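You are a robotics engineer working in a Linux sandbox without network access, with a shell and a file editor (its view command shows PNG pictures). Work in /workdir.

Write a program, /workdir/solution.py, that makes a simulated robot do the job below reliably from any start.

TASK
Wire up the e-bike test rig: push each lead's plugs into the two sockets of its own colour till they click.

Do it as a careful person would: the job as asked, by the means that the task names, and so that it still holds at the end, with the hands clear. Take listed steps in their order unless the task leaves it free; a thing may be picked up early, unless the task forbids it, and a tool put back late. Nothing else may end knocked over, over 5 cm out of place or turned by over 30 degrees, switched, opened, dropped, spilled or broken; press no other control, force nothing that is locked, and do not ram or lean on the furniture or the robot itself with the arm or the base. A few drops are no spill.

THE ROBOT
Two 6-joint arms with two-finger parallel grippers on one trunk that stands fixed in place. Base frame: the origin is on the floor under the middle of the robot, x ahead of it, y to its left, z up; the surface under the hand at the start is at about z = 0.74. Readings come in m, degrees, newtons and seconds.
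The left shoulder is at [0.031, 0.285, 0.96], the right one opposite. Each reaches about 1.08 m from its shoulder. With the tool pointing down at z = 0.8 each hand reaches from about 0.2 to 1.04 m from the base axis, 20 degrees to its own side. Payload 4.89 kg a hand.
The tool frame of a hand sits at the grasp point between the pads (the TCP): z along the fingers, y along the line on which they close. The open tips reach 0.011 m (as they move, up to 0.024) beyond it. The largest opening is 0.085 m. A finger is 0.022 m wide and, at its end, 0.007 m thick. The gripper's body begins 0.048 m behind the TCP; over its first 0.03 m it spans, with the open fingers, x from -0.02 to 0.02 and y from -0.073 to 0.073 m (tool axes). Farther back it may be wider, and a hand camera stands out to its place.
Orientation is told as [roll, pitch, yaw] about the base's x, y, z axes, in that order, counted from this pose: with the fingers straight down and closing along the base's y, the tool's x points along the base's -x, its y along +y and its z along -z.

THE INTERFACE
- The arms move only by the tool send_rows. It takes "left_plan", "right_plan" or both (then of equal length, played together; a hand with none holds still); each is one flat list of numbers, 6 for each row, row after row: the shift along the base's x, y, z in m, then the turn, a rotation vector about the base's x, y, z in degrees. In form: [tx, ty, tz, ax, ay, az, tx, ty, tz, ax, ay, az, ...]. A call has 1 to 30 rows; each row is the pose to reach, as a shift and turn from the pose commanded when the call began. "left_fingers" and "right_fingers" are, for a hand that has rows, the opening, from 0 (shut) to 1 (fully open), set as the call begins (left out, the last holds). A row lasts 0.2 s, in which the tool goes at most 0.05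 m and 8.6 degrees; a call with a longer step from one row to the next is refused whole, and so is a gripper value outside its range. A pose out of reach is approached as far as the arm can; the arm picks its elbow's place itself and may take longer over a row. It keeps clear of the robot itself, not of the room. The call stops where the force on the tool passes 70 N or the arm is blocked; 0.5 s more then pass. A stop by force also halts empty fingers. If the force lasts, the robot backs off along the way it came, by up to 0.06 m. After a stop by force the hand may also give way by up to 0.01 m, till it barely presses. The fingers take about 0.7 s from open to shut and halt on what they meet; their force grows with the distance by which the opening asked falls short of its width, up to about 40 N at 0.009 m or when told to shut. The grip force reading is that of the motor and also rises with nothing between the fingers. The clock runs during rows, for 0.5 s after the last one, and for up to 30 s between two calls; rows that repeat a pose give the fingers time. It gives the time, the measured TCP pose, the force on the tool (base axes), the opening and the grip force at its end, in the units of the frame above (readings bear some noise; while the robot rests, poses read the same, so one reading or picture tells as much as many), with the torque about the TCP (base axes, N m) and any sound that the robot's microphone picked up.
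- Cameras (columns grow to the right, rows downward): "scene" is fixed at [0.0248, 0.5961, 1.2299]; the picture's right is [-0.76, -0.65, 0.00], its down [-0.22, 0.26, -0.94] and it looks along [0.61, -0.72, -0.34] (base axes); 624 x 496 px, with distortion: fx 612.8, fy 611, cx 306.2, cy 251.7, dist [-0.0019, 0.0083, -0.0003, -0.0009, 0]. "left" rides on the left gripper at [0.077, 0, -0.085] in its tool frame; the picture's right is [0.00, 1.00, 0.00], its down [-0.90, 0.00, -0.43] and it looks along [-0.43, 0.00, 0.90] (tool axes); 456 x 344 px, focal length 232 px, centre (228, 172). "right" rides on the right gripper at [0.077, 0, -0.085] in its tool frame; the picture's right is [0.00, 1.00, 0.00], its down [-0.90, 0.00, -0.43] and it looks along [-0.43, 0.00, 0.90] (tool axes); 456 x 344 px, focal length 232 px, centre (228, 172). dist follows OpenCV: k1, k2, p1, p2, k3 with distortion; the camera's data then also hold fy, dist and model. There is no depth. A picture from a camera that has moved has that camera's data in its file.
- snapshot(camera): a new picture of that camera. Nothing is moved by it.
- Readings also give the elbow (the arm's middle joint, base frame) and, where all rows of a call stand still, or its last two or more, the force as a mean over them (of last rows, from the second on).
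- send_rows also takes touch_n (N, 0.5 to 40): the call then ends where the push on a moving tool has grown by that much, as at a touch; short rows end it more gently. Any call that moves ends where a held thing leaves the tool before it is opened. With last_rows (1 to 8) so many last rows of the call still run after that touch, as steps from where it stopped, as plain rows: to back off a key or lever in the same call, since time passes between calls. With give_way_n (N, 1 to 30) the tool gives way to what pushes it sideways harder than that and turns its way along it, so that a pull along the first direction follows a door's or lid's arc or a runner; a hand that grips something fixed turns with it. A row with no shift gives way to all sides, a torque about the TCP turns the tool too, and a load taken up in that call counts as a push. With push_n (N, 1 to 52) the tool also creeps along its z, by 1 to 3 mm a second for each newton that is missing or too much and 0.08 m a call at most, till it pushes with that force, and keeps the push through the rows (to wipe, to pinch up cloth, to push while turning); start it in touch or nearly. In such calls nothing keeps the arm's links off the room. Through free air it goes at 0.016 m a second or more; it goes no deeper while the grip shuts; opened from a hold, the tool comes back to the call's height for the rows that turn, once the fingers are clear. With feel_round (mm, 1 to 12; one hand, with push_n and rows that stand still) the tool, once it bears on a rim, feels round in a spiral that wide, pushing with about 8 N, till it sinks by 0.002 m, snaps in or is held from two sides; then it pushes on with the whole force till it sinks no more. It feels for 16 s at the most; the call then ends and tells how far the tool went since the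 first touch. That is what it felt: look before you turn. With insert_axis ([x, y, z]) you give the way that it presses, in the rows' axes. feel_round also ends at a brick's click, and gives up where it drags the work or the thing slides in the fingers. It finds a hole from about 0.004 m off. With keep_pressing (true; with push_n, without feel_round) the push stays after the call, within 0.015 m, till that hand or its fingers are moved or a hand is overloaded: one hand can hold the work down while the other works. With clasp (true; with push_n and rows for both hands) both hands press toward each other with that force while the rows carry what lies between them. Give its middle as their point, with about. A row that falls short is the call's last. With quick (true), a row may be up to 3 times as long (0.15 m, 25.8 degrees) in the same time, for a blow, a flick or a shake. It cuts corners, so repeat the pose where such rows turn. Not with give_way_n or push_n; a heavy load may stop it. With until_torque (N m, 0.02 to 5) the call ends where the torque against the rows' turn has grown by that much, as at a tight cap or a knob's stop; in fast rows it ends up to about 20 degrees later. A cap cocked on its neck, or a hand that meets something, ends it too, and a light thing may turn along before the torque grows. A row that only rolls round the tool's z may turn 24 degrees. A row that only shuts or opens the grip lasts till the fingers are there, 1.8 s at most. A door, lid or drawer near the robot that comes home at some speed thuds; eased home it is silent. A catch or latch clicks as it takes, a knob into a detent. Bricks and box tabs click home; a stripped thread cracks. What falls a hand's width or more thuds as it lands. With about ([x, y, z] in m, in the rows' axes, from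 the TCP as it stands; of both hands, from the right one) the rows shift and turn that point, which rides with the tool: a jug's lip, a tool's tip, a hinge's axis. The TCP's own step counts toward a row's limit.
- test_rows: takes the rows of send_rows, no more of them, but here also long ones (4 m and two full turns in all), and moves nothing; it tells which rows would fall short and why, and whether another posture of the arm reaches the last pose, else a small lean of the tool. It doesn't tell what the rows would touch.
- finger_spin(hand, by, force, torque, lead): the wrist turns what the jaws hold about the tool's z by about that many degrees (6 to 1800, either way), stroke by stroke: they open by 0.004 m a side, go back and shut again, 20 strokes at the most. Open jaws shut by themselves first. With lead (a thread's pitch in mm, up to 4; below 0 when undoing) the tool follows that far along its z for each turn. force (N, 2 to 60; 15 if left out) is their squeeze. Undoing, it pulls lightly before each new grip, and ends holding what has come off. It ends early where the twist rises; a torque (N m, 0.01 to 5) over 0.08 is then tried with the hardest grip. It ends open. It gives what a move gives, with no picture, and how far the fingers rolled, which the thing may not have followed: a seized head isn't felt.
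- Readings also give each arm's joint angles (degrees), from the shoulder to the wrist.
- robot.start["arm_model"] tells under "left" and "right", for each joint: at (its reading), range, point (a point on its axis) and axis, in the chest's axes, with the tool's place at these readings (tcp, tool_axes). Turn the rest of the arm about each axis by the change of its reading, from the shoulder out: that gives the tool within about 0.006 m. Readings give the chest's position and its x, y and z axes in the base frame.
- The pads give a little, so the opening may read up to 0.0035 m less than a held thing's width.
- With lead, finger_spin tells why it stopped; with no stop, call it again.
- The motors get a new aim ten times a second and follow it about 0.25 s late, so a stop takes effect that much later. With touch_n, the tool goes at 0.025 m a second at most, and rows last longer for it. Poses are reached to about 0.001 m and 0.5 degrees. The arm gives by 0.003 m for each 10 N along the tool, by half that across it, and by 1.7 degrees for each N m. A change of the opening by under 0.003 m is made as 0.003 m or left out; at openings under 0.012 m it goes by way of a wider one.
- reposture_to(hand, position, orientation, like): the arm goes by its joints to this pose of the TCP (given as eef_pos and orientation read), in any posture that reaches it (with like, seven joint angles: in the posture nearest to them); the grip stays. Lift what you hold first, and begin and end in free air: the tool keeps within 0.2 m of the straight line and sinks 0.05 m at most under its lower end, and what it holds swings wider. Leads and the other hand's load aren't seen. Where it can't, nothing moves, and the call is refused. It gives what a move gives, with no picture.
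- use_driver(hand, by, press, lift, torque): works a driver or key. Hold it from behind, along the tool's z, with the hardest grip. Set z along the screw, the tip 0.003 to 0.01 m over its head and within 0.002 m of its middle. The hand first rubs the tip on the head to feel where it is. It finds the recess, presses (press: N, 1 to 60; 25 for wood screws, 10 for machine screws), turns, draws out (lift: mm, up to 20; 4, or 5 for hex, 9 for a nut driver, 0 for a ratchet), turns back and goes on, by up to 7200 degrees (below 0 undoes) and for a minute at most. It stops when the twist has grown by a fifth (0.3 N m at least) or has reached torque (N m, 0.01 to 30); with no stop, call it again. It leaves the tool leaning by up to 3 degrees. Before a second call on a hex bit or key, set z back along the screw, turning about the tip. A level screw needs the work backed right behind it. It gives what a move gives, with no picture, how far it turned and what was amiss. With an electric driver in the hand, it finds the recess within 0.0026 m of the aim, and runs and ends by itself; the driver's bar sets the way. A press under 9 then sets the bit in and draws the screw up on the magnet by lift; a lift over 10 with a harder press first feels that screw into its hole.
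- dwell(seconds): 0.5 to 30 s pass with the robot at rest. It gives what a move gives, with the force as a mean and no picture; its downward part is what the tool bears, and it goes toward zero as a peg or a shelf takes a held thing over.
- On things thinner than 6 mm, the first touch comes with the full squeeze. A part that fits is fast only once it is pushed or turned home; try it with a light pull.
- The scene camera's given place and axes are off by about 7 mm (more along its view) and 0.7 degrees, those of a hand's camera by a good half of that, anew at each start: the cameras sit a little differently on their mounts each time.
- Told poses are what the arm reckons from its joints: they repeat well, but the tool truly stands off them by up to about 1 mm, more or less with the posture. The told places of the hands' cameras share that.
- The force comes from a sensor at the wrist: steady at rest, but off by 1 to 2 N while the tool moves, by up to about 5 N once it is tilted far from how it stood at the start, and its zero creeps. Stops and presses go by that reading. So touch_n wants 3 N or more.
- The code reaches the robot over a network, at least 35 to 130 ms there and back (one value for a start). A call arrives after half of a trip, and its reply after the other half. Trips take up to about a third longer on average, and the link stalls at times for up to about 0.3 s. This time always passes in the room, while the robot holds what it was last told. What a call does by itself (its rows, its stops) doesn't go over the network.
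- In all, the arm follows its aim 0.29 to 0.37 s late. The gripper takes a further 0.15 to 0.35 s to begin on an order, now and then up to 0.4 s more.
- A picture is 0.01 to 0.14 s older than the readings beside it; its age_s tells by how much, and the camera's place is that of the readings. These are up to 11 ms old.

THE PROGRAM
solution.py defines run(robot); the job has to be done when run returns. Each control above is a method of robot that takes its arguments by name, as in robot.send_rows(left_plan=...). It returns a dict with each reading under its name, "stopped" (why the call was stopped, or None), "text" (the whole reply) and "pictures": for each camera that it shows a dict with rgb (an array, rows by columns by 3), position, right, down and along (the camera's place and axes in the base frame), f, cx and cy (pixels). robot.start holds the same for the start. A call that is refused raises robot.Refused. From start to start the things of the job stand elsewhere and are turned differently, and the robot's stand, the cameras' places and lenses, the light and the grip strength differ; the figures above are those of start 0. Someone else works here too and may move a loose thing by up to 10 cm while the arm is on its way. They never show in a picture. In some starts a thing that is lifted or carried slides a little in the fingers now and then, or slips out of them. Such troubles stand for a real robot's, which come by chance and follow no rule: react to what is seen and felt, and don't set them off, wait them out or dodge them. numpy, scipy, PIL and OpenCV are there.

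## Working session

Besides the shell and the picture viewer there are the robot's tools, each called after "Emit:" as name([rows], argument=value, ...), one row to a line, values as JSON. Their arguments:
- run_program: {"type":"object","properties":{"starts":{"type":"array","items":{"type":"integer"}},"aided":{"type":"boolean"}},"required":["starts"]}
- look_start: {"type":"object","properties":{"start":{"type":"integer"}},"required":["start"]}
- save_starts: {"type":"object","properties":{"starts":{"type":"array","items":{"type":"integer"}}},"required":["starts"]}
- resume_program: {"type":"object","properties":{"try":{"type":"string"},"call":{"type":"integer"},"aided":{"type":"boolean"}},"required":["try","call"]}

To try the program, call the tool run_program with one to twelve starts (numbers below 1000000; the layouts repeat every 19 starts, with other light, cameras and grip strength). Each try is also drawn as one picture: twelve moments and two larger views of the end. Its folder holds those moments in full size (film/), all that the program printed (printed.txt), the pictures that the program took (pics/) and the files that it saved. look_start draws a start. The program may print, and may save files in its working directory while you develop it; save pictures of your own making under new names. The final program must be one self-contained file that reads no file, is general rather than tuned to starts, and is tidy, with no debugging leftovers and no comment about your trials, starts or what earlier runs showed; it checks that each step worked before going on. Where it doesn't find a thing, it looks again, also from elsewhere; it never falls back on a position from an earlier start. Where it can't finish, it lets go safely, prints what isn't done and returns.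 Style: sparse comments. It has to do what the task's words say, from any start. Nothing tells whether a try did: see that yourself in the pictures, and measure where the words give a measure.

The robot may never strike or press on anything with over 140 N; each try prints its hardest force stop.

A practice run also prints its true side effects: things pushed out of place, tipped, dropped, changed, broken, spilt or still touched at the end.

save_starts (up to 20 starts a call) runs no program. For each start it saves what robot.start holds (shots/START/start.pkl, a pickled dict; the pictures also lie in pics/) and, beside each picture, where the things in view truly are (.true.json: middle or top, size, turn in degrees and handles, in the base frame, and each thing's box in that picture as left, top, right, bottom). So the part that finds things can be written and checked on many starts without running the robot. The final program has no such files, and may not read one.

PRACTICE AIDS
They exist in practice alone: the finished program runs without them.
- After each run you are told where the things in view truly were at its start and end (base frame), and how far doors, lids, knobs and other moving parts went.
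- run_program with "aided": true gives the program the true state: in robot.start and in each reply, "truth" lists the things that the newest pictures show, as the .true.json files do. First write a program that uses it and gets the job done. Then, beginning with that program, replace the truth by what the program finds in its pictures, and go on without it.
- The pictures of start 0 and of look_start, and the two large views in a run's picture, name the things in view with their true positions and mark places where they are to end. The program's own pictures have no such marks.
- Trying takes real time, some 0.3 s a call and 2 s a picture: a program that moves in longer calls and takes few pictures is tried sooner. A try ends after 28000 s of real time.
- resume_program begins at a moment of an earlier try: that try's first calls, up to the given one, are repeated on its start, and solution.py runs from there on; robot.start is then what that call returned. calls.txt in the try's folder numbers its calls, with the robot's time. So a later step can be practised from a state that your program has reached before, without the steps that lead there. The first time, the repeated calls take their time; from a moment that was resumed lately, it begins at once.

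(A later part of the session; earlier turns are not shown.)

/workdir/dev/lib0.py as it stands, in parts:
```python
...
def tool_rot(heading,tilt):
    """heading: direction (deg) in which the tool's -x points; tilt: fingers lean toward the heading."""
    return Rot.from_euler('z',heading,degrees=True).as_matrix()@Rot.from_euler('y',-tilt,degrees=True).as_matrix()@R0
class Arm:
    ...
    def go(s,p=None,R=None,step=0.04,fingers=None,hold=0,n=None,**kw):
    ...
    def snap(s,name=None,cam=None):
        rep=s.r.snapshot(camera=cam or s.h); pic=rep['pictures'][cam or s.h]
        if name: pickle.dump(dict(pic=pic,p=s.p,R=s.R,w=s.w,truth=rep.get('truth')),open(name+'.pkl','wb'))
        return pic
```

Emit:
run_program(starts=[0], aided=true)

```text
start 0: the program ran to its end; ended at 20 s after 24 calls; force stops 0; side effects: none; picture: runs/003_start0/film.png
truly, at the start (base frame, m): red lead middle [0.914, 0.092, 0.743]; red plug middle [0.918, -0.005, 0.746], turned 169.0 degrees; red plug middle [0.876, 0.002, 0.746], turned 169.0 degrees; purple lead middle [0.818, 0.021, 0.743]; purple plug middle [0.854, -0.07, 0.746], turned -171.0 degrees; purple plug middle [0.812, -0.076, 0.746], turned -171.0 degrees; green lead middle [0.592, 0.032, 0.743]; green plug middle [0.611, -0.063, 0.746], turned 179.0 degrees; green plug middle [0.569, -0.062, 0.746], turned 179.0 degrees; blue lead middle [0.713, 0.044, 0.743]; blue plug middle [0.731, -0.052, 0.746], turned 178.0 degrees; blue plug middle [0.689, -0.051, 0.746], turned 178.0 degrees; white lead middle [0.475, 0.051, 0.743]; white plug middle [0.477, -0.046, 0.746], turned 169.0 degrees; white plug middle [0.436, -0.038, 0.746], turned 169.0 degrees; yellow lead middle [0.37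, 0.059, 0.743]
truly, at the end (base frame, m): red lead middle [0.914, 0.092, 0.743]; red plug middle [0.918, -0.005, 0.746], turned 169.0 degrees; red plug middle [0.876, 0.002, 0.746], turned 169.0 degrees; purple lead middle [0.818, 0.021, 0.743]; purple plug middle [0.854, -0.07, 0.746], turned -171.0 degrees; purple plug middle [0.812, -0.076, 0.746], turned -171.0 degrees; green lead middle [0.592, 0.032, 0.743]; green plug middle [0.611, -0.063, 0.746], turned 179.0 degrees; green plug middle [0.569, -0.062, 0.746], turned 179.0 degrees; blue lead middle [0.713, 0.044, 0.743]; blue plug middle [0.731, -0.052, 0.746], turned 178.0 degrees; blue plug middle [0.689, -0.051, 0.746], turned 178.0 degrees; white lead middle [0.475, 0.051, 0.743]; white plug middle [0.477, -0.046, 0.746], turned 169.0 degrees; white plug middle [0.436, -0.038, 0.746], turned 169.0 degrees; yellow lead middle [0.37, 0.059, 0.743]
.089, 0.742], [0.57, -0.04, 0.746], [0.612, -0.04, 0.746], [0.606, 0.09, 0.742]], 'top_z': 0.746}, {'name': 'green plug', 'centre': [0.611, -0.063, 0.746], 'size': [0.013, 0.013, 0.05], 'yaw': 179.0, 'tilt': 90, 'foot_top_z': [0.74, 0.753]}, {'name': 'green plug', 'centre': [0.569, -0.062, 0.746], 'size': [0.013, 0.013, 0.05], 'yaw': 179.0, 'tilt': 90, 'foot_top_z': [0.74, 0.753]}, {'name': 'blue lead', 'centre': [0.713, 0.044, 0.743], 'corners': [[0.689, -0.028, 0.746], [0.731, -0.029, 0.746], [0.728, 0.099, 0.742], [0.699, 0.105, 0.742]], 'top_z': 0.746}, {'name': 'blue plug', 'centre': [0.731, -0.052, 0.746], 'size': [0.013, 0.013, 0.05], 'yaw': 178.0, 'tilt': 90, 'foot_top_z': [0.74, 0.753]}, {'name': 'blue plug', 'centre': [0.689, -0.051, 0.746], 'size': [0.013, 0.013, 0.05], 'yaw': 178.0, 'tilt': 90, 'foot_top_z': [0.74, 0.753]}, {'name': 'white lead',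 'centre': [0.475, 0.051, 0.743], 'corners': [[0.44, -0.016, 0.746], [0.481, -0.024, 0.746], [0.499, 0.105, 0.742], [0.473, 0.109, 0.742]], 'top_z': 0.746}, {'name': 'white plug', 'centre': [0.477, -0.046, 0.746], 'size': [0.013, 0.013, 0.05], 'yaw': 169.0, 'tilt': 90, 'foot_top_z': [0.74, 0.753]}, {'name': 'white plug', 'centre': [0.436, -0.038, 0.746], 'size': [0.013, 0.013, 0.05], 'yaw': 169.0, 'tilt': 90, 'foot_top_z': [0.74, 0.753]}, {'name': 'yellow lead', 'centre': [0.37, 0.059, 0.743], 'corners': [[0.346, -0.012, 0.746], [0.388, -0.014, 0.746], [0.391, 0.113, 0.742], [0.355, 0.115, 0.742]], 'top_z': 0.746}]
0.88 [ 0.8794 -0.0199  0.8201] [0.0, -40.1, -90.0] [10.2, 66.8, 0.0, 43.7, 118.9, 50.7, -76.7] None
0.76 [ 0.7602 -0.0203  0.8202] [0.1, -40.1, -90.0] [11.9, 51.4, 0.0, 75.7, 137.2, 51.0, -74.5] None
0.64 [ 0.6399 -0.0198  0.8205] [0.1, -40.1, -90.0] [14.1, 40.7, 0.0, 98.5, 151.0, 51.4, -71.7] None
0.52 [ 0.5204 -0.0198  0.8199] [0.1, -40.1, -90.0] [17.3, 32.5, 0.0, 117.1, 163.8, 52.1, -67.7] None
0.4 [ 0.3998 -0.0198  0.8198] [0.1, -40.1, -90.0] [22.3, 26.3, 0.0, 133.1, 177.2, 53.5, -61.7] None
0.4 [ 0.4003 -0.06    0.7904] [-0.1, -30.0, -90.0] [30.8, 30.3, 0.0, 124.6, 171.3, 64.5, -55.5] None
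0.52 [ 0.52   -0.0599  0.7899] [-0.2, -30.0, -90.0] [24.7, 36.5, 0.0, 109.6, 159.5, 62.9, -62.1] None
0.64 [ 0.6406 -0.0596  0.7899] [-0.2, -30.0, -90.0] [20.4, 44.7, 0.0, 91.3, 147.2, 62.0, -66.9] None
0.76 [ 0.7599 -0.0598  0.7903] [-0.2, -30.0, -90.0] [17.3, 55.6, 0.0, 68.1, 133.2, 61.4, -70.3] None
0.88 [ 0.88   -0.0601  0.7905] [-0.1, -30.0, -90.0] [15.0, 73.2, 0.0, 31.1, 112.7, 61.1, -72.8] None
```

```bash
cd /workdir; ls runs/003_start0 runs/003_start0/*/; cut -c1-900 runs/003_start0/printed.txt | head -40; cat runs/003_start0/calls.txt | cut -c1-200 | head
```

```text
runs/003_start0:
calls.txt
film
film.png
pics
printed.txt
s0.pkl
solution.py
v0.pkl
v1.pkl
v10.pkl
v2.pkl
v3.pkl
v4.pkl
v5.pkl
v6.pkl
v7.pkl
v8.pkl
v9.pkl

runs/003_start0/film/:
00_0s.png
01_0s.png
02_6s.png
03_6s.png
04_12s.png
05_12s.png
06_18s.png
07_18s.png
08_20s.png
09_20s.png
10_20s.png
11_20s.png

runs/003_start0/pics/:
000_left.json
000_left.png
000_right.json
000_right.png
000_scene.json
000_scene.png
002_left.json
002_left.png
003_left.json
003_left.png
006_left.json
006_left.png
008_left.json
008_left.png
010_left.json
010_left.png
012_left.json
012_left.png
015_left.json
015_left.png
017_left.json
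017_left.png
019_left.json
019_left.png
021_left.json
021_left.png
024_left.json
024_left.png
026_left.json
026_left.png
027_scene.json
027_scene.png
dict_keys(['stopped', 'text', 'time', 'left_eef_pos', 'left_orientation', 'left_ft_force', 'left_wrist_torque', 'left_grip_width', 'left_finger_force', 'left_joint angles', 'left_elbow', 'right_eef_pos', 'right_orientation', 'right_ft_force', 'right_wrist_torque', 'right_grip_width', 'right_finger_force', 'right_joint angles', 'right_elbow', 'chest position', 'chest axes', 'truth', 'pictures', 'arm_model'])
4.467231273651123 dict_keys(['stopped', 'text', 'time', 'left_eef_pos', 'left_orientation', 'left_ft_force', 'left_wrist_torque', 'left_grip_width', 'left_finger_force', 'left_joint angles', 'left_elbow', 'right_eef_pos', 'right_orientation', 'right_ft_force', 'right_wrist_torque', 'right_grip_width', 'right_finger_force', 'right_joint angles', 'right_elbow', "left joints allow a turn about the tool's z of", 'chest position', 'chest axes', 'truth', 'pictures']) time: 3.1
left_eef_pos: [0.6194, 0.0994, 0.9804]
left_orientation: [-0.1, -14.9, -90.1]
left_ft_force: [-0.7, -0.7, 0.3]
left_wrist_torque: [0.09, -0.12, 0.04]
left_grip_width: 0.0852
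left_finger_force: 0.1
left_joint angles: [12.2, 19.3, 0.0, 93.5, 116.0, 75.4, -77.5]
left_elbow: [0.1959, 0.383, 1.3611]
right_eef_pos: [0.5187, -0.2127, 1.176]
right_orientation: [0.0, 0.0, 0.0]
right_ft_force: [-0.1, 0.0, 0.0]
right_wrist_torque: [0.01, -0.01, -0.02]
right_grip_width: 0.0852
right_finger_force: 0.0
right_joint angles: [8.9, -0.8, 0.0, 85.9, 85.2, 90.0, 8.9]
right_elbow: [0.053, -0.414, 1.3851]
left joints allow a turn about the tool's z of: [90.0, -250.0]
chest position: [-0.0001, -0.0, 0.96]
chest axes: [[1.0, 0.0, 0.0], [0.0, 1.0, 0.0], [0.0, 0.0, 1.0]] []
0.5029788017272949 dict_keys(['stopped', 'text', 'taken', 'truth', 'pictures']) taken [{'name': 'red lead', 'centre': [0.914, 0.092, 0.743], 'corners': [[0.88, 0.025, 0.746], [0.922, 0.017, 0.746], [0.938, 0.145, 0.742], [0.905, 0.15, 0.742]], 'top_z': 0.746}, {'name': 'red plug', 'centre': [0.918, -0.005, 0.746], 'size': [0.013, 0.013, 0.05], 'yaw': 169.0, 'tilt': 90, 'foot_top_z': [0.74, 0.753]}, {'name': 'red plug', 'centre': [0.876, 0.002, 0.746], 'size': [0.013, 0.013, 0.05], 'yaw': 169.0, 'tilt': 90, 'foot_top_z': [0.74, 0.753]}, {'name': 'purple lead', 'centre': [0.818, 0.021, 0.743], 'corners': [[0.792, 0.072, 0.742], [0.809, -0.054, 0.746], [0.85, -0.047, 0.746], [0.828, 0.078, 0.742]], 'top_z': 0.746}, {'name': 'purple plug', 'centre': [0.854, -0.07, 0.746], 'size': [0.013, 0.013, 0.05], 'yaw': -171.0, 'tilt': 90, 'foot_top_z': [0.74, 0.753]}, {'name': 'purple plug', 'centre': 
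0.88 [ 0.8794 -0.0199  0.8201] [0.0, -40.1, -90.0] [10.2, 66.8, 0.0, 43.7, 118.9, 50.7, -76.7] None
0.76 [ 0.7602 -0.0203  0.8202] [0.1, -40.1, -90.0] [11.9, 51.4, 0.0, 75.7, 137.2, 51.0, -74.5] None
0.64 [ 0.6399 -0.0198  0.8205] [0.1, -40.1, -90.0] [14.1, 40.7, 0.0, 98.5, 151.0, 51.4, -71.7] None
0.52 [ 0.5204 -0.0198  0.8199] [0.1, -40.1, -90.0] [17.3, 32.5, 0.0, 117.1, 163.8, 52.1, -67.7] None
0.4 [ 0.3998 -0.0198  0.8198] [0.1, -40.1, -90.0] [22.3, 26.3, 0.0, 133.1, 177.2, 53.5, -61.7] None
0.4 [ 0.4003 -0.06    0.7904] [-0.1, -30.0, -90.0] [30.8, 30.3, 0.0, 124.6, 171.3, 64.5, -55.5] None
0.52 [ 0.52   -0.0599  0.7899] [-0.2, -30.0, -90.0] [24.7, 36.5, 0.0, 109.6, 159.5, 62.9, -62.1] None
0.64 [ 0.6406 -0.0596  0.7899] [-0.2, -30.0, -90.0] [20.4, 44.7, 0.0, 91.3, 147.2, 62.0, -66.9] None
0.76 [ 0.7599 -0.0598  0.7903] [-0.2, -30.0, -90.0] [17.3, 55.6, 0.0, 68.1, 133.2, 61.4, -70.3] None
0.88 [ 0.88   -0.0601  0.7905] [-0.1, -30.0, -90.0] [15.0, 73.2, 0.0, 31.1, 112.7, 61.1, -72.8] None
1 3.1 s send_rows
2 3.1 s snapshot
3 3.2 s snapshot
4 5.9 s send_rows
5 5.9 s snapshot
6 7.4 s send_rows
7 7.5 s snapshot
8 8.9 s send_rows
9 9.0 s snapshot
10 10.5 s send_rows
```

View /workdir/runs/003_start0/film.png

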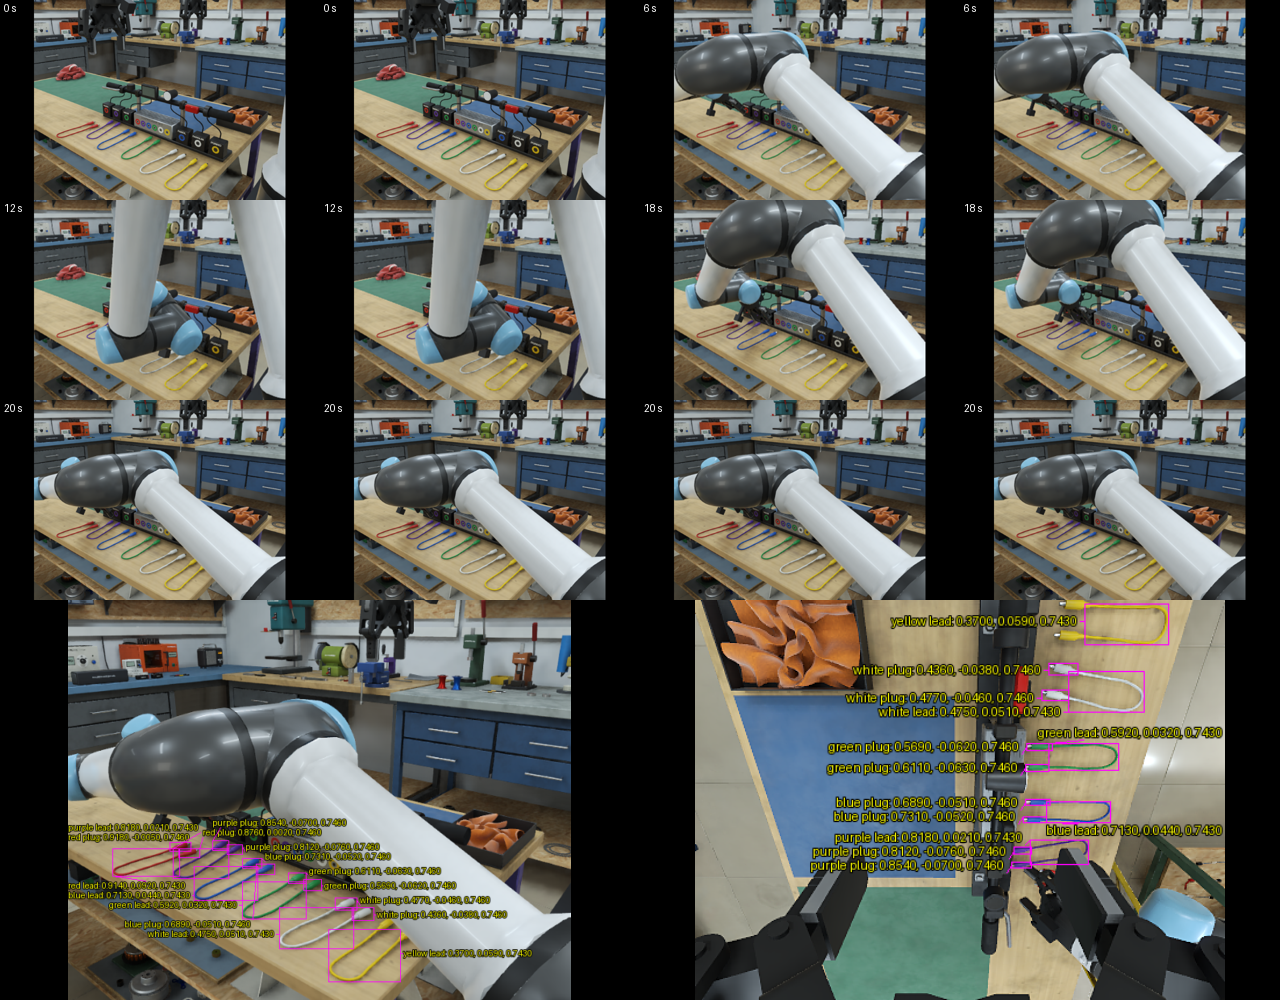

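```bash
cd /workdir; cat > dev/mont.py <<'EOF'
import sys
from PIL import Image, ImageDraw
out=sys.argv[1]; cols=int(sys.argv[2]); sc=float(sys.argv[3]); fs=sys.argv[4:]
ims=[Image.open(f).convert('RGB') for f in fs]
ims=[im.resize((int(im.width*sc),int(im.height*sc)),Image.LANCZOS) for im in ims]
w=max(i.width for i in ims); h=max(i.height for i in ims)
W=Image.new('RGB',(w*cols,h*((len(ims)+cols-1)//cols)))
for k,(im,f) in enumerate(zip(ims,fs)):
    ImageDraw.Draw(im).text((3,3),f.split('/')[-1],fill=(255,255,0)); W.paste(im,(w*(k%cols),h*(k//cols)))
W.save(out)
EOF
P=runs/003_start0/pics; python3 dev/mont.py view/a.png 3 1.3 $P/003_left.png $P/006_left.png $P/008_left.png $P/010_left.png $P/012_left.png $P/015_left.png;  python3 dev/mont.py view/b.png 2 2 $P/017_left.png $P/019_left.png $P/021_left.png $P/026_left.png
```

```text
(no output)
```

View /workdir/view/a.png

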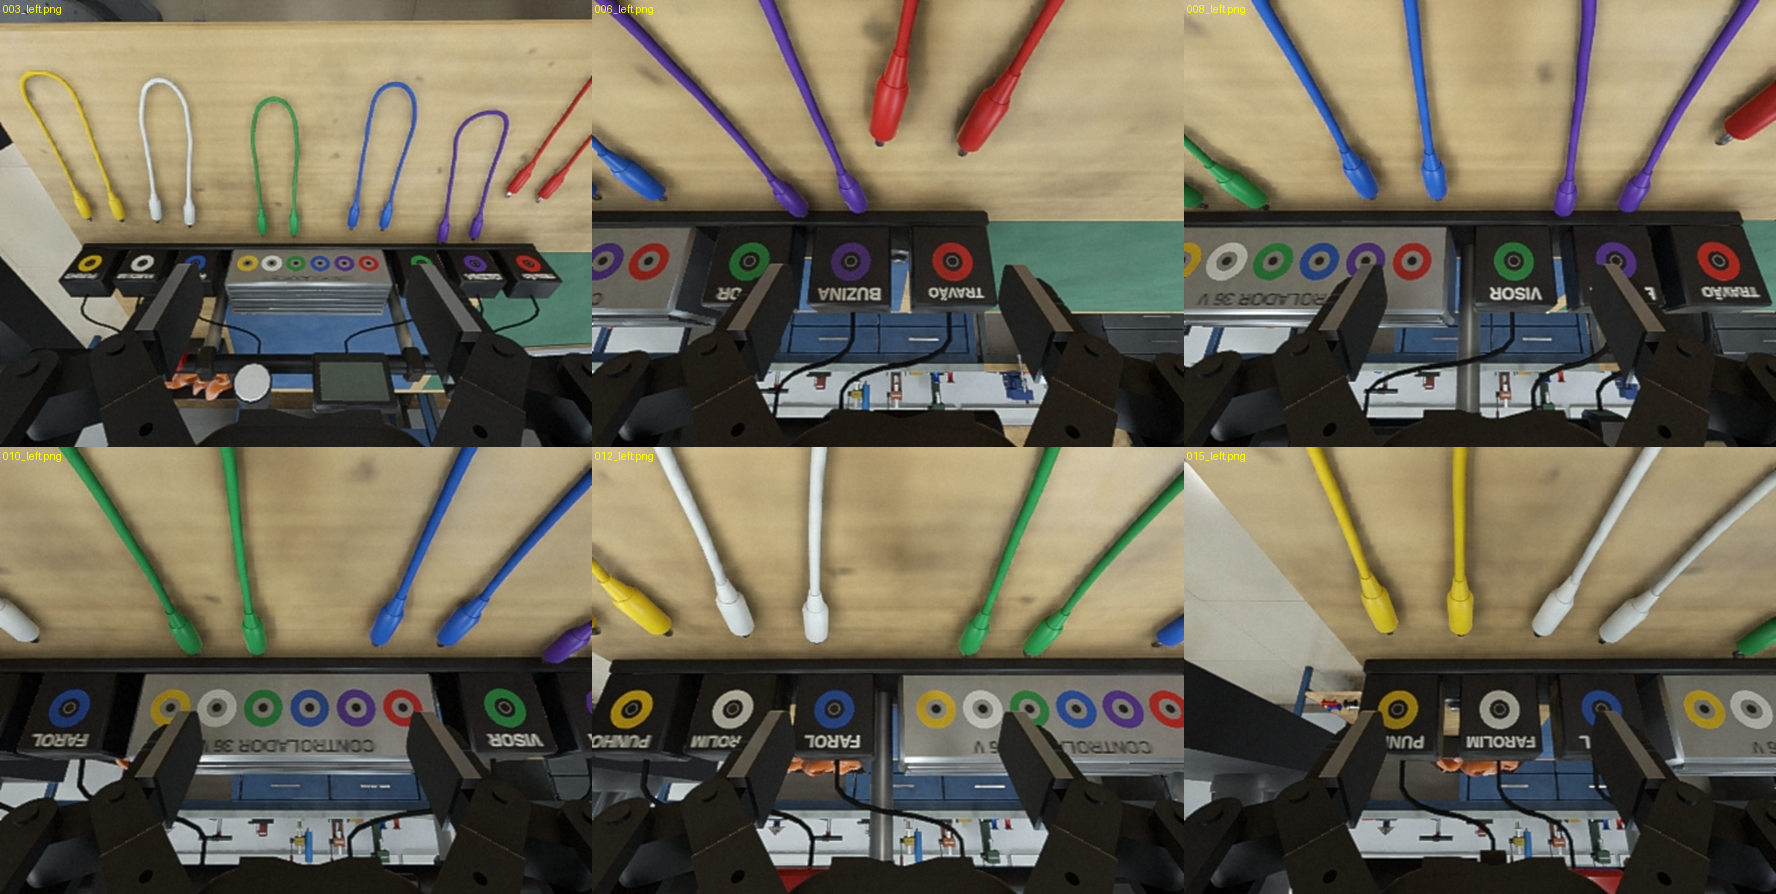

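View /workdir/view/b.png

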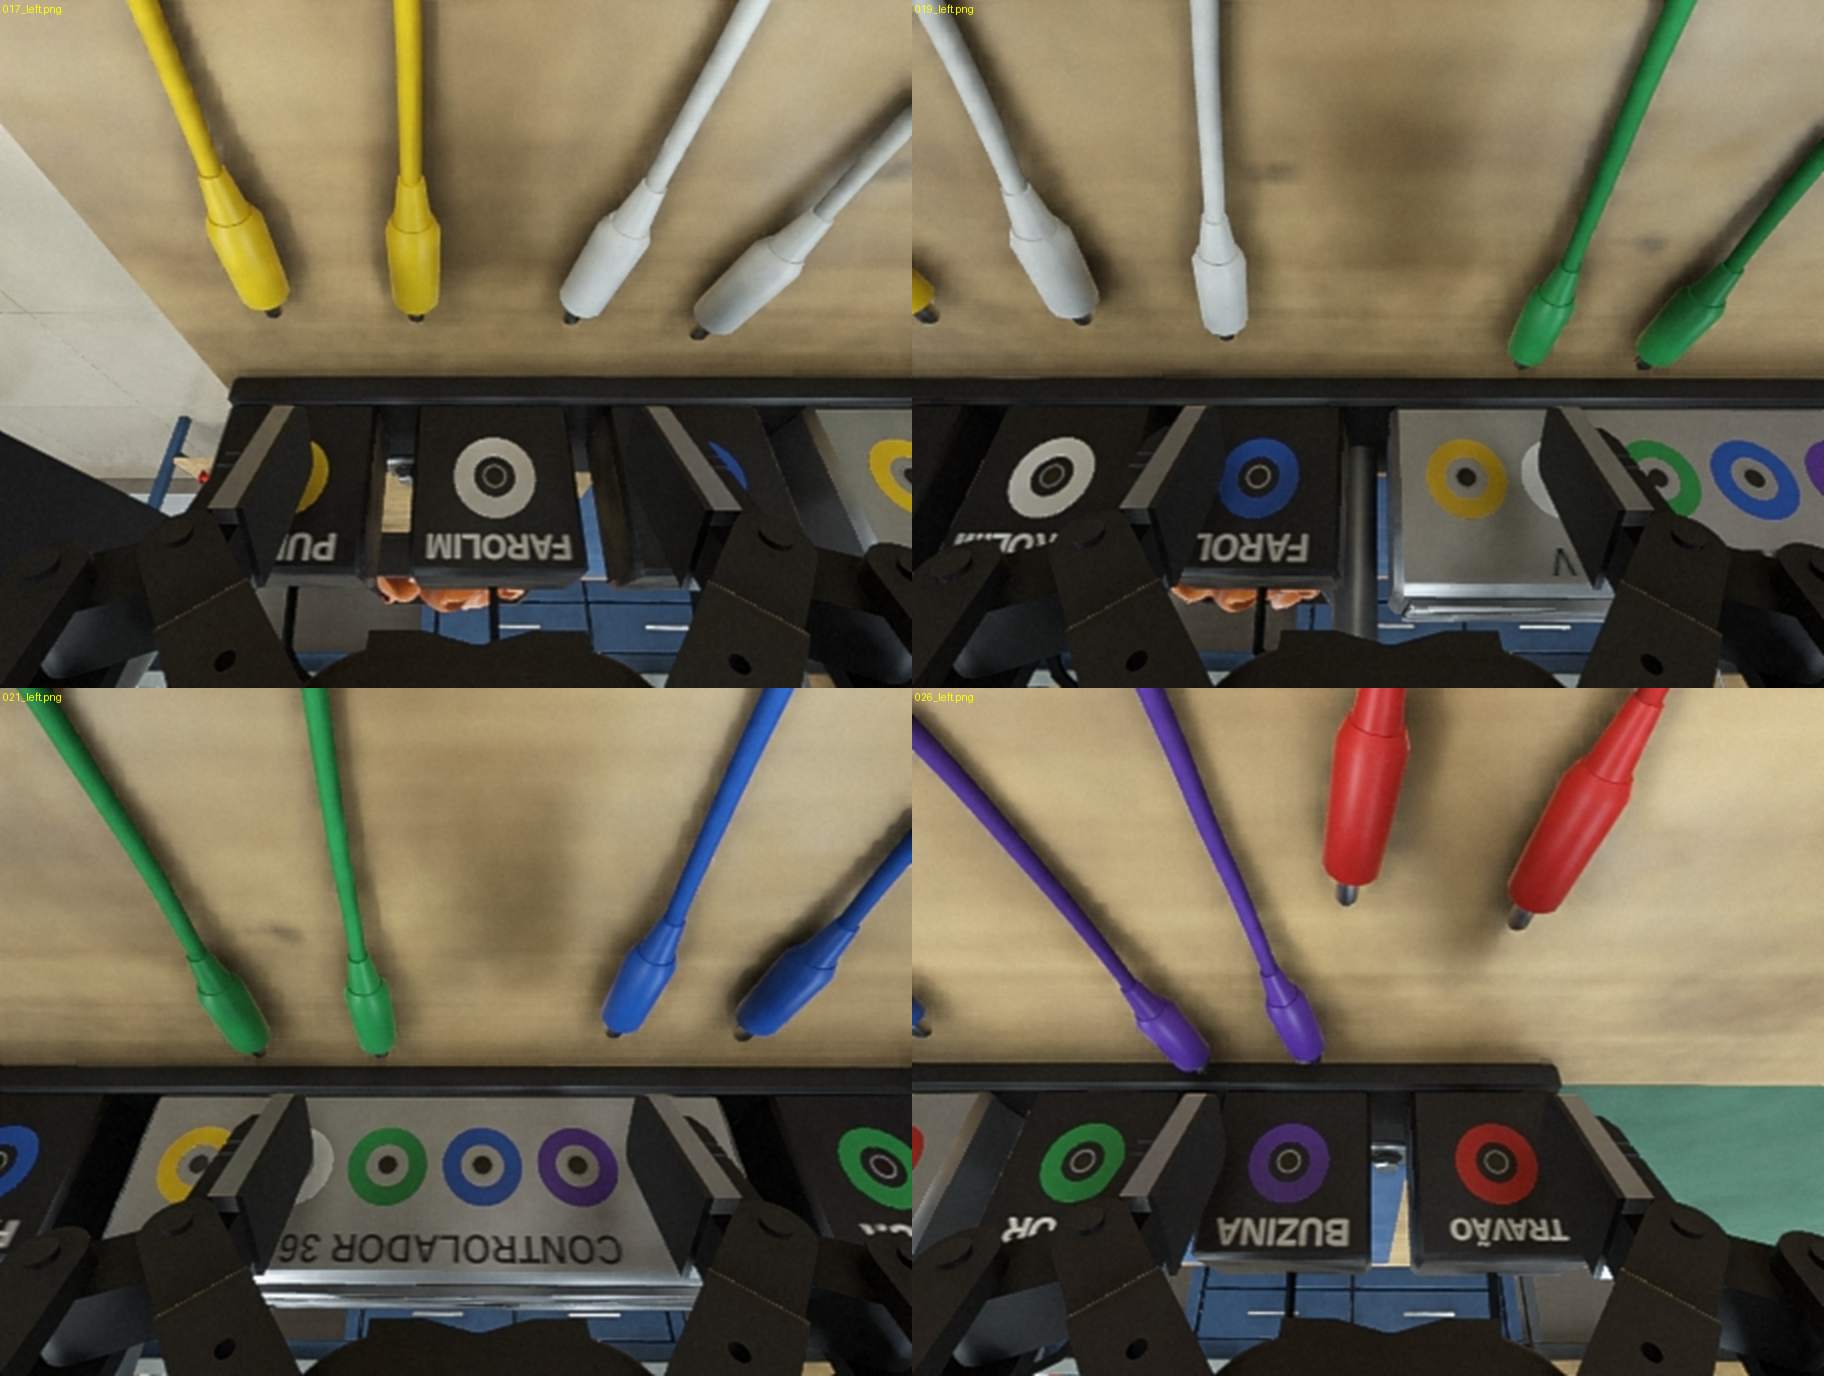

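```bash
cd /workdir; cat > dev/tri.py <<'EOF'
import pickle,numpy as np
def ray(p,u,v):
    d=p['along']+p['right']*(u-p['cx'])/p['f']+p['down']*(v-p['cy'])/p['f']; return p['position'],d/np.linalg.norm(d)
def tri(rs):
    A=np.zeros((3,3));b=np.zeros(3)
    for o,d in rs:
        M=np.eye(3)-np.outer(d,d);A+=M;b+=M@o
    x=np.linalg.solve(A,b); return x,[round(1000*np.linalg.norm(np.cross(x-o,d)),1) for o,d in rs]
V=[pickle.load(open(f'runs/003_start0/v{k}.pkl','rb'))['pic'] for k in range(11)]
def a(k,x,y): return ray(V[k],(x%592+.5)/1.3,(y%447+.5)/1.3)
def b(k,x,y): return ray(V[k],(x%912+.5)/2,(y%688+.5)/2)
obs={
'cy':[a(0,247,263),a(3,170,707),a(4,935,708),a(5,1703,708),b(7,1466,477)],
'cw':[a(0,271,263),a(3,217,707),a(4,982,708),a(5,1751,708),a(2,1226,260)],
'cg':[a(0,296,263),a(3,263,707),a(2,1272,260),b(8,387,1165)],
'cb':[a(0,320,263),a(3,309,707),a(2,1319,260),b(8,482,1165),b(7,1754,478),a(4,1076,708)],
'cp':[a(0,344,263),a(3,355,707),b(8,577,1165),a(4,1122,708),a(1,602,260)],
'cr':[a(0,369,263),a(3,402,707),a(2,1412,260),a(1,648,260)],
'by':[a(0,90,262),a(4,631,708),a(5,1398,708)],
'bw':[a(0,142,262),a(4,732,708),a(5,1499,708),b(6,494,476),b(7,1052,476)],
'bb':[a(3,68,707),a(4,833,708),b(7,1259,476)],
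'bg':[a(3,505,708),a(2,1514,260),a(1,749,260),b(10,1083,1161),b(8,885,1166)],
'bp':[a(0,475,263),a(1,851,260),b(10,1289,1161)],
'br':[a(0,528,263),a(1,952,260),a(2,1719,260),b(10,1496,1161)],
'lamp':[a(0,253,382),ray(pickle.load(open('shots/0/start.pkl','rb'))['pictures']['left'],12,150)],
}
for k,o in obs.items(): print(k,*tri(o))
EOF
python3 dev/tri.py
```

```text
cy [ 0.55393936 -0.10624283  0.77367306] [np.float64(1.7), np.float64(0.5), np.float64(0.7), np.float64(0.5), np.float64(0.4)]
cw [ 0.5864884  -0.10640813  0.77363406] [np.float64(1.5), np.float64(0.4), np.float64(0.9), np.float64(0.4), np.float64(0.8)]
cg [ 0.61893043 -0.10471516  0.77423675] [np.float64(1.2), np.float64(0.9), np.float64(1.0), np.float64(0.9)]
cb [ 0.65036714 -0.10608874  0.77384596] [np.float64(1.9), np.float64(1.0), np.float64(0.7), np.float64(0.5), np.float64(0.3), np.float64(0.5)]
cp [ 0.68237289 -0.10687129  0.77345339] [np.float64(2.0), np.float64(1.4), np.float64(0.4), np.float64(0.5), np.float64(0.7)]
cr [ 0.71494694 -0.10595949  0.77374522] [np.float64(1.9), np.float64(1.8), np.float64(0.4), np.float64(0.6)]
by [ 0.34656046 -0.10381852  0.77393519] [np.float64(1.6), np.float64(1.1), np.float64(1.5)]
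bw [ 0.41434654 -0.10537343  0.77360602] [np.float64(2.4), np.float64(0.8), np.float64(0.9), np.float64(1.0), np.float64(0.4)]
bb [ 0.48336177 -0.10789593  0.77335714] [np.float64(0.1), np.float64(0.2), np.float64(0.3)]
bg [ 0.78450388 -0.1061743   0.77411091] [np.float64(1.2), np.float64(0.2), np.float64(0.4), np.float64(0.6), np.float64(0.6)]
bp [ 0.85476396 -0.10263694  0.77481041] [np.float64(0.2), np.float64(0.1), np.float64(0.3)]
br [ 0.92282593 -0.10248125  0.77504972] [np.float64(1.1), np.float64(0.1), np.float64(0.9), np.float64(0.5)]
lamp [ 0.57246669 -0.13389862  0.90900341] [np.float64(3.5), np.float64(3.5)]
```

```bash
cd /workdir; cat > dev/rect.py <<'EOF'
import pickle,numpy as np,cv2
def proj(p,X):
    d=X-p['position']; z=d@p['along']; return p['cx']+p['f']*(d@p['right'])/z-.5, p['cy']+p['f']*(d@p['down'])/z-.5
V=[pickle.load(open(f'runs/003_start0/v{k}.pkl','rb'))['pic'] for k in range(11)]
p=V[10]
c=np.array([0.876,0.002,0.7465]); a=np.radians(169+90); ax=np.array([np.cos(a),np.sin(a),0]); ay=np.array([-ax[1],ax[0],0])
u,v=np.meshgrid(np.arange(-400,400)/1e4,np.arange(-150,150)/1e4)
X=c+u[...,None]*ax+v[...,None]*ay
outs=[]
for p in (V[10],V[1]):
    U,W=proj(p,X); im=cv2.remap(p['rgb'],U.astype('f4'),W.astype('f4'),cv2.INTER_CUBIC)
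    for k in range(0,800,50): cv2.line(im,(k,0),(k,20 if k%100 else 40),(255,255,255),1)
    outs.append(im)
p=V[8]
u,v=np.meshgrid(np.arange(-400,400)/1e4,np.arange(-200,200)/1e4)
X=np.array([0.634,-0.106,0.774])+u[...,None]*np.array([1,0,0])+v[...,None]*np.array([0,0,-1])
U,W=proj(p,X); im=cv2.remap(p['rgb'],U.astype('f4'),W.astype('f4'),cv2.INTER_CUBIC)
for k in range(0,800,50): cv2.line(im,(k,0),(k,20 if k%100 else 40),(255,255,255),1)
outs.append(im)
cv2.imwrite('view/a.png',np.vstack(outs)[...,::-1])
EOF
python3 dev/rect.py
```

```text
(no output)
```

View /workdir/view/a.png

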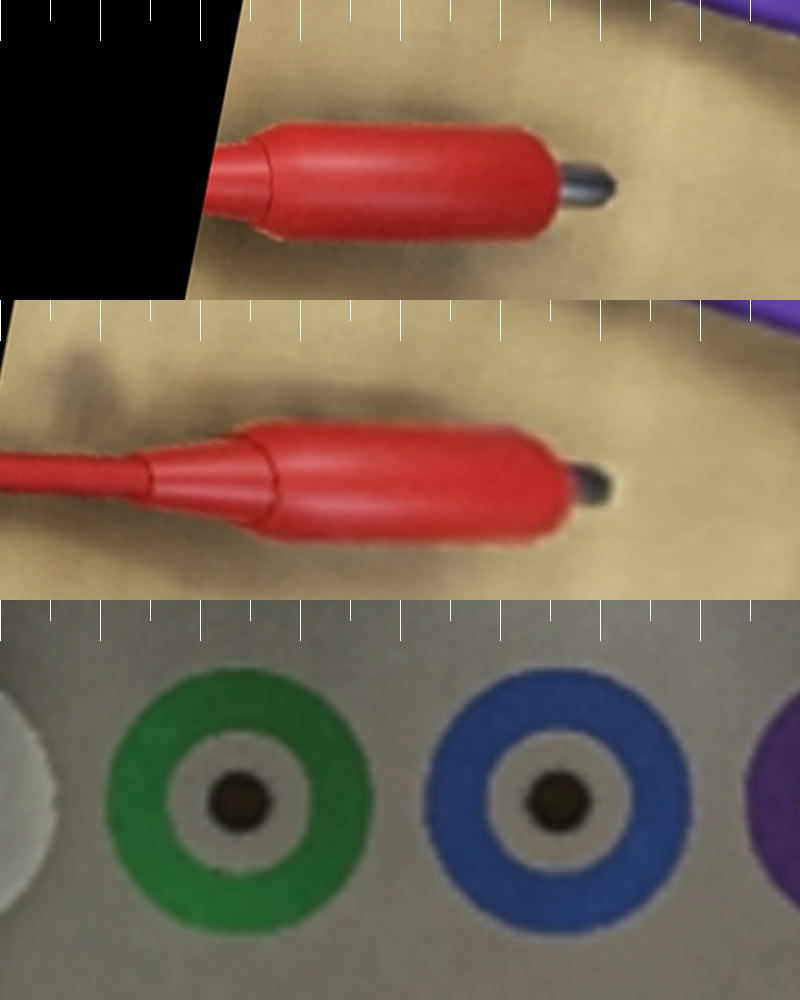

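```bash
cd /workdir/dev && cat >> lib0.py <<'EOF'
def show(A,tag,rep,name=None):
    print(tag,'t',rep['time'],'p',A.p,'o',rep['left_orientation'],'f',A.f,'tq',rep['left_wrist_torque'],'w',A.w,rep['left_finger_force'],'stop',rep['stopped'],[ (k,rep[k]) for k in rep if 'sound' in k or 'heard' in k])
    ex=[l for l in rep['text'].split('\n') if not l.startswith(('left_','right_','chest','time','left joints'))]
    if ex: print('    TEXT',ex)
    if name:
        for t in rep.get('truth') or []:
            if t['name']==name+' plug': print('      ',t['centre'],t['yaw'],t['tilt'])
EOF
cat > e2.py <<'EOF'
def run(robot):
    A=Arm(robot)
    R=tool_rot(-91,15)
    A.go([0.65,0.0,0.80],R,fingers=0.35)
    for op in (0.15,0.35):
        rep=A.go([0.65,0.0,0.775],R,fingers=op,hold=4); show(A,'above',rep)
        rep=A.go([0.65,0.0,0.755],R,step=0.002,touch_n=4); show(A,'touch',rep)
    A.go([0.65,0,0.80])
    z=R[:,2]
    grip=np.array([0.611,-0.063+0.003,0.7463])
    tcp=grip-z*0.020
    A.go(tcp+[0,0,0.03]); A.snap('a')
    rep=A.go(tcp,step=0.01,hold=1); show(A,'down',rep,'green'); A.snap('b')
    rep=A.go(fingers=0,hold=4); show(A,'grip',rep,'green'); A.snap('c')
    rep=A.go(tcp+[0,0.01,0.0277],step=0.01); show(A,'lift',rep,'green'); A.snap('d')
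    off=tcp-grip
    R2=tool_rot(-90,15)
    pre=np.array([0.784,-0.106+0.028+0.006,0.774])+off
    rep=A.go(pre,R2,step=0.02,hold=1); show(A,'pre',rep,'green'); A.snap('e'); A.snap('s1','scene')
    for k in range(12):
        rep=A.go(A.cp+[0,-0.002,0],hold=1); show(A,'in%d'%k,rep,'green')
        if k%3==2: A.snap('f%d'%k)
        if abs(A.f[1])>35: break
    A.snap('g')
EOF
cat lib0.py e2.py > ../solution.py
```

```text
(no output)
```

Emit:
run_program(starts=[0], aided=true)

```text
start 0: the program ran to its end; ended at 32 s after 31 calls; force stops 0; side effects: green lead a is still touched; picture: runs/004_start0/film.png
truly, at the start (base frame, m): red lead middle [0.914, 0.092, 0.743]; red plug middle [0.918, -0.005, 0.746], turned 169.0 degrees; red plug middle [0.876, 0.002, 0.746], turned 169.0 degrees; purple lead middle [0.818, 0.021, 0.743]; purple plug middle [0.854, -0.07, 0.746], turned -171.0 degrees; purple plug middle [0.812, -0.076, 0.746], turned -171.0 degrees; green lead middle [0.592, 0.032, 0.743]; green plug middle [0.611, -0.063, 0.746], turned 179.0 degrees; green plug middle [0.569, -0.062, 0.746], turned 179.0 degrees; blue lead middle [0.713, 0.044, 0.743]; blue plug middle [0.731, -0.052, 0.746], turned 178.0 degrees; blue plug middle [0.689, -0.051, 0.746], turned 178.0 degrees; white lead middle [0.475, 0.051, 0.743]; white plug middle [0.477, -0.046, 0.746], turned 169.0 degrees; white plug middle [0.436, -0.038, 0.746], turned 169.0 degrees; yellow lead middle [0.37, 0.059, 0.743]
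truly, at the end (base frame, m): red lead middle [0.914, 0.092, 0.743]; red plug middle [0.918, -0.005, 0.746], turned 169.0 degrees; red plug middle [0.876, 0.002, 0.746], turned 169.0 degrees; purple lead middle [0.818, 0.021, 0.743]; purple plug middle [0.854, -0.07, 0.746], turned -171.0 degrees; purple plug middle [0.812, -0.076, 0.746], turned -171.0 degrees; green lead middle [0.734, 0.02, 0.754]; green plug middle [0.785, -0.079, 0.775], turned 180.0 degrees; green plug middle [0.63, -0.046, 0.747], turned 135.0 degrees; blue lead middle [0.713, 0.044, 0.743]; blue plug middle [0.731, -0.052, 0.746], turned 178.0 degrees; blue plug middle [0.689, -0.051, 0.746], turned 178.0 degrees; white lead middle [0.475, 0.051, 0.743]; white plug middle [0.477, -0.046, 0.746], turned 169.0 degrees; white plug middle [0.436, -0.038, 0.746], turned 169.0 degrees; yellow lead middle [0.37, 0.059, 0.743]
8.0 p [ 0.6112 -0.0454  0.7929] o [0.3, -14.7, -91.1] f [-0.5 -1.2 -0.9] tq [0.12, -0.12, 0.02] w 0.0124 40.3 stop None []
       [0.612, -0.053, 0.774] 179.0 90
       [0.569, -0.062, 0.746] 179.0 90
pre t 20.7 p [ 0.7835 -0.0674  0.7933] o [0.2, -14.9, -89.7] f [-1.3 -0.5 -0.4] tq [0.03, -0.2, 0.07] w 0.0124 39.2 stop None []
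       [0.785, -0.075, 0.774] -180.0 90
       [0.616, -0.049, 0.747] 132.0 89
in0 t 21.9 p [ 0.7845 -0.0695  0.7932] o [0.2, -15.0, -89.7] f [-0.9 -0.5 -0.3] tq [0.05, -0.15, 0.04] w 0.0124 39.4 stop None []
       [0.785, -0.077, 0.774] -180.0 90
       [0.63, -0.046, 0.747] 135.0 88
in1 t 23.0 p [ 0.7837 -0.0716  0.7931] o [0.2, -14.9, -89.7] f [-0.8 -0.3 -0.1] tq [0.03, -0.13, 0.06] w 0.0124 39.7 stop None []
       [0.784, -0.079, 0.774] -180.0 90
       [0.63, -0.046, 0.747] 135.0 88
in2 t 24.1 p [ 0.7842 -0.072   0.7933] o [0.2, -14.8, -89.7] f [-1.6  3.6  0.3] tq [0.12, -0.13, 0.06] w 0.0124 39.5 stop None []
       [0.785, -0.079, 0.774] -180.0 90
       [0.631, -0.046, 0.747] 135.0 88
in3 t 25.2 p [ 0.7842 -0.0721  0.7934] o [0.2, -14.6, -89.7] f [-1.8  6.8  0.5] tq [0.21, -0.13, 0.04] w 0.0124 39.6 stop None []
       [0.785, -0.079, 0.774] -180.0 90
       [0.631, -0.046, 0.747] 135.0 88
in4 t 26.3 p [ 0.7842 -0.0722  0.7935] o [0.1, -14.3, -89.7] f [-2.9 14.2  1.2] tq [0.31, -0.11, 0.02] w 0.0124 39.8 stop None []
       [0.785, -0.079, 0.775] -180.0 89
       [0.631, -0.046, 0.747] 135.0 88
in5 t 27.4 p [ 0.7843 -0.0723  0.7936] o [0.1, -14.1, -89.6] f [-3.5 18.   1.3] tq [0.37, -0.14, 0.01] w 0.0124 40.0 stop None []
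       [0.785, -0.079, 0.775] -180.0 89
       [0.631, -0.046, 0.747] 135.0 88
in6 t 28.5 p [ 0.7844 -0.0724  0.7937] o [-0.1, -13.8, -89.7] f [-5.7 24.   2. ] tq [0.44, -0.04, -0.08] w 0.0124 39.6 stop None []
       [0.785, -0.079, 0.775] -180.0 89
       [0.631, -0.046, 0.747] 135.0 88
in7 t 29.6 p [ 0.7845 -0.0724  0.7938] o [-0.2, -13.6, -89.7] f [-6.5 27.4  2.6] tq [0.56, -0.02, -0.11] w 0.0124 39.5 stop None []
       [0.785, -0.079, 0.775] -180.0 89
       [0.631, -0.046, 0.747] 135.0 88
in8 t 30.6 p [ 0.7846 -0.0726  0.7939] o [-0.2, -13.3, -89.7] f [-7.5 34.   3.8] tq [0.68, 0.01, -0.16] w 0.0124 40.3 stop None []
       [0.785, -0.079, 0.775] -180.0 88
       [0.63, -0.046, 0.747] 135.0 88
in9 t 31.8 p [ 0.7847 -0.0726  0.7939] o [-0.2, -13.2, -89.7] f [-8.2 38.2  5.6] tq [0.65, 0.05, -0.19] w 0.0124 39.9 stop None []
       [0.785, -0.079, 0.775] 180.0 88
       [0.63, -0.046, 0.747] 135.0 88
```

```bash
cd /workdir; head -22 runs/004_start0/printed.txt; P=runs/004_start0/pics; ls $P/*.png; python3 dev/mont.py view/a.png 3 1.3 $(ls $P/*_left.png | sed -n '2,7p;10p')  $(ls $P/*scene.png | tail -1)
```

```text
above t 4.8 p [ 6.495e-01 -2.000e-04  7.750e-01] o [-0.1, -15.1, -91.1] f [-0.8 -1.   0.6] tq [0.16, -0.13, 0.05] w 0.0128 0.0 stop None []
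touch t 6.9 p [ 6.497e-01 -1.000e-04  7.655e-01] o [-0.1, -15.1, -91.1] f [-0.8 -0.6  0.9] tq [0.12, -0.12, 0.06] w 0.0128 0.2 stop stopped in row 8 (left hand): the force on the tool changed by as much as was asked; the commanded pose now lies on the row's line, as far along as the tool got []
    TEXT ["stopped in row 8 (left hand): the force on the tool changed by as much as was asked; the commanded pose now lies on the row's line, as far along as the tool got"]
above t 8.6 p [6.503e-01 5.000e-04 7.745e-01] o [-0.1, -15.1, -91.1] f [-0.6 -0.7 -0.1] tq [0.08, -0.12, 0.02] w 0.0296 0.0 stop None []
touch t 10.7 p [6.503e-01 7.000e-04 7.647e-01] o [-0.1, -15.1, -91.1] f [-1.  -1.1  0.6] tq [0.15, -0.17, 0.07] w 0.0296 0.0 stop stopped in row 8 (left hand): the force on the tool changed by as much as was asked; the commanded pose now lies on the row's line, as far along as the tool got []
    TEXT ["stopped in row 8 (left hand): the force on the tool changed by as much as was asked; the commanded pose now lies on the row's line, as far along as the tool got"]
down t 14.3 p [ 0.6112 -0.0556  0.7656] o [-0.1, -15.1, -91.1] f [ 0.1 -1.1  0.7] tq [0.17, -0.02, 0.01] w 0.0296 0.1 stop None []
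       [0.611, -0.063, 0.746] 179.0 90
       [0.569, -0.062, 0.746] 179.0 90
grip t 16.7 p [ 0.6112 -0.0557  0.7656] o [0.3, -14.8, -91.2] f [-0.6 -0.4  0.7] tq [0.04, -0.13, 0.07] w 0.0124 39.5 stop None []
       [0.612, -0.063, 0.746] 179.0 90
       [0.569, -0.062, 0.746] 179.0 90
lift t 18.0 p [ 0.6112 -0.0454  0.7929] o [0.3, -14.7, -91.1] f [-0.5 -1.2 -0.9] tq [0.12, -0.12, 0.02] w 0.0124 40.3 stop None []
       [0.612, -0.053, 0.774] 179.0 90
       [0.569, -0.062, 0.746] 179.0 90
pre t 20.7 p [ 0.7835 -0.0674  0.7933] o [0.2, -14.9, -89.7] f [-1.3 -0.5 -0.4] tq [0.03, -0.2, 0.07] w 0.0124 39.2 stop None []
       [0.785, -0.075, 0.774] -180.0 90
       [0.616, -0.049, 0.747] 132.0 89
in0 t 21.9 p [ 0.7845 -0.0695  0.7932] o [0.2, -15.0, -89.7] f [-0.9 -0.5 -0.3] tq [0.05, -0.15, 0.04] w 0.0124 39.4 stop None []
       [0.785, -0.077, 0.774] -180.0 90
       [0.63, -0.046, 0.747] 135.0 88
in1 t 23.0 p [ 0.7837 -0.0716  0.7931] o [0.2, -14.9, -89.7] f [-0.8 -0.3 -0.1] tq [0.03, -0.13, 0.06] w 0.0124 39.7 stop None []
runs/004_start0/pics/000_left.png
runs/004_start0/pics/000_right.png
runs/004_start0/pics/000_scene.png
runs/004_start0/pics/010_left.png
runs/004_start0/pics/012_left.png
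runs/004_start0/pics/014_left.png
runs/004_start0/pics/017_left.png
runs/004_start0/pics/019_left.png
runs/004_start0/pics/020_scene.png
runs/004_start0/pics/024_left.png
runs/004_start0/pics/029_left.png
runs/004_start0/pics/033_left.png
runs/004_start0/pics/036_left.png
```

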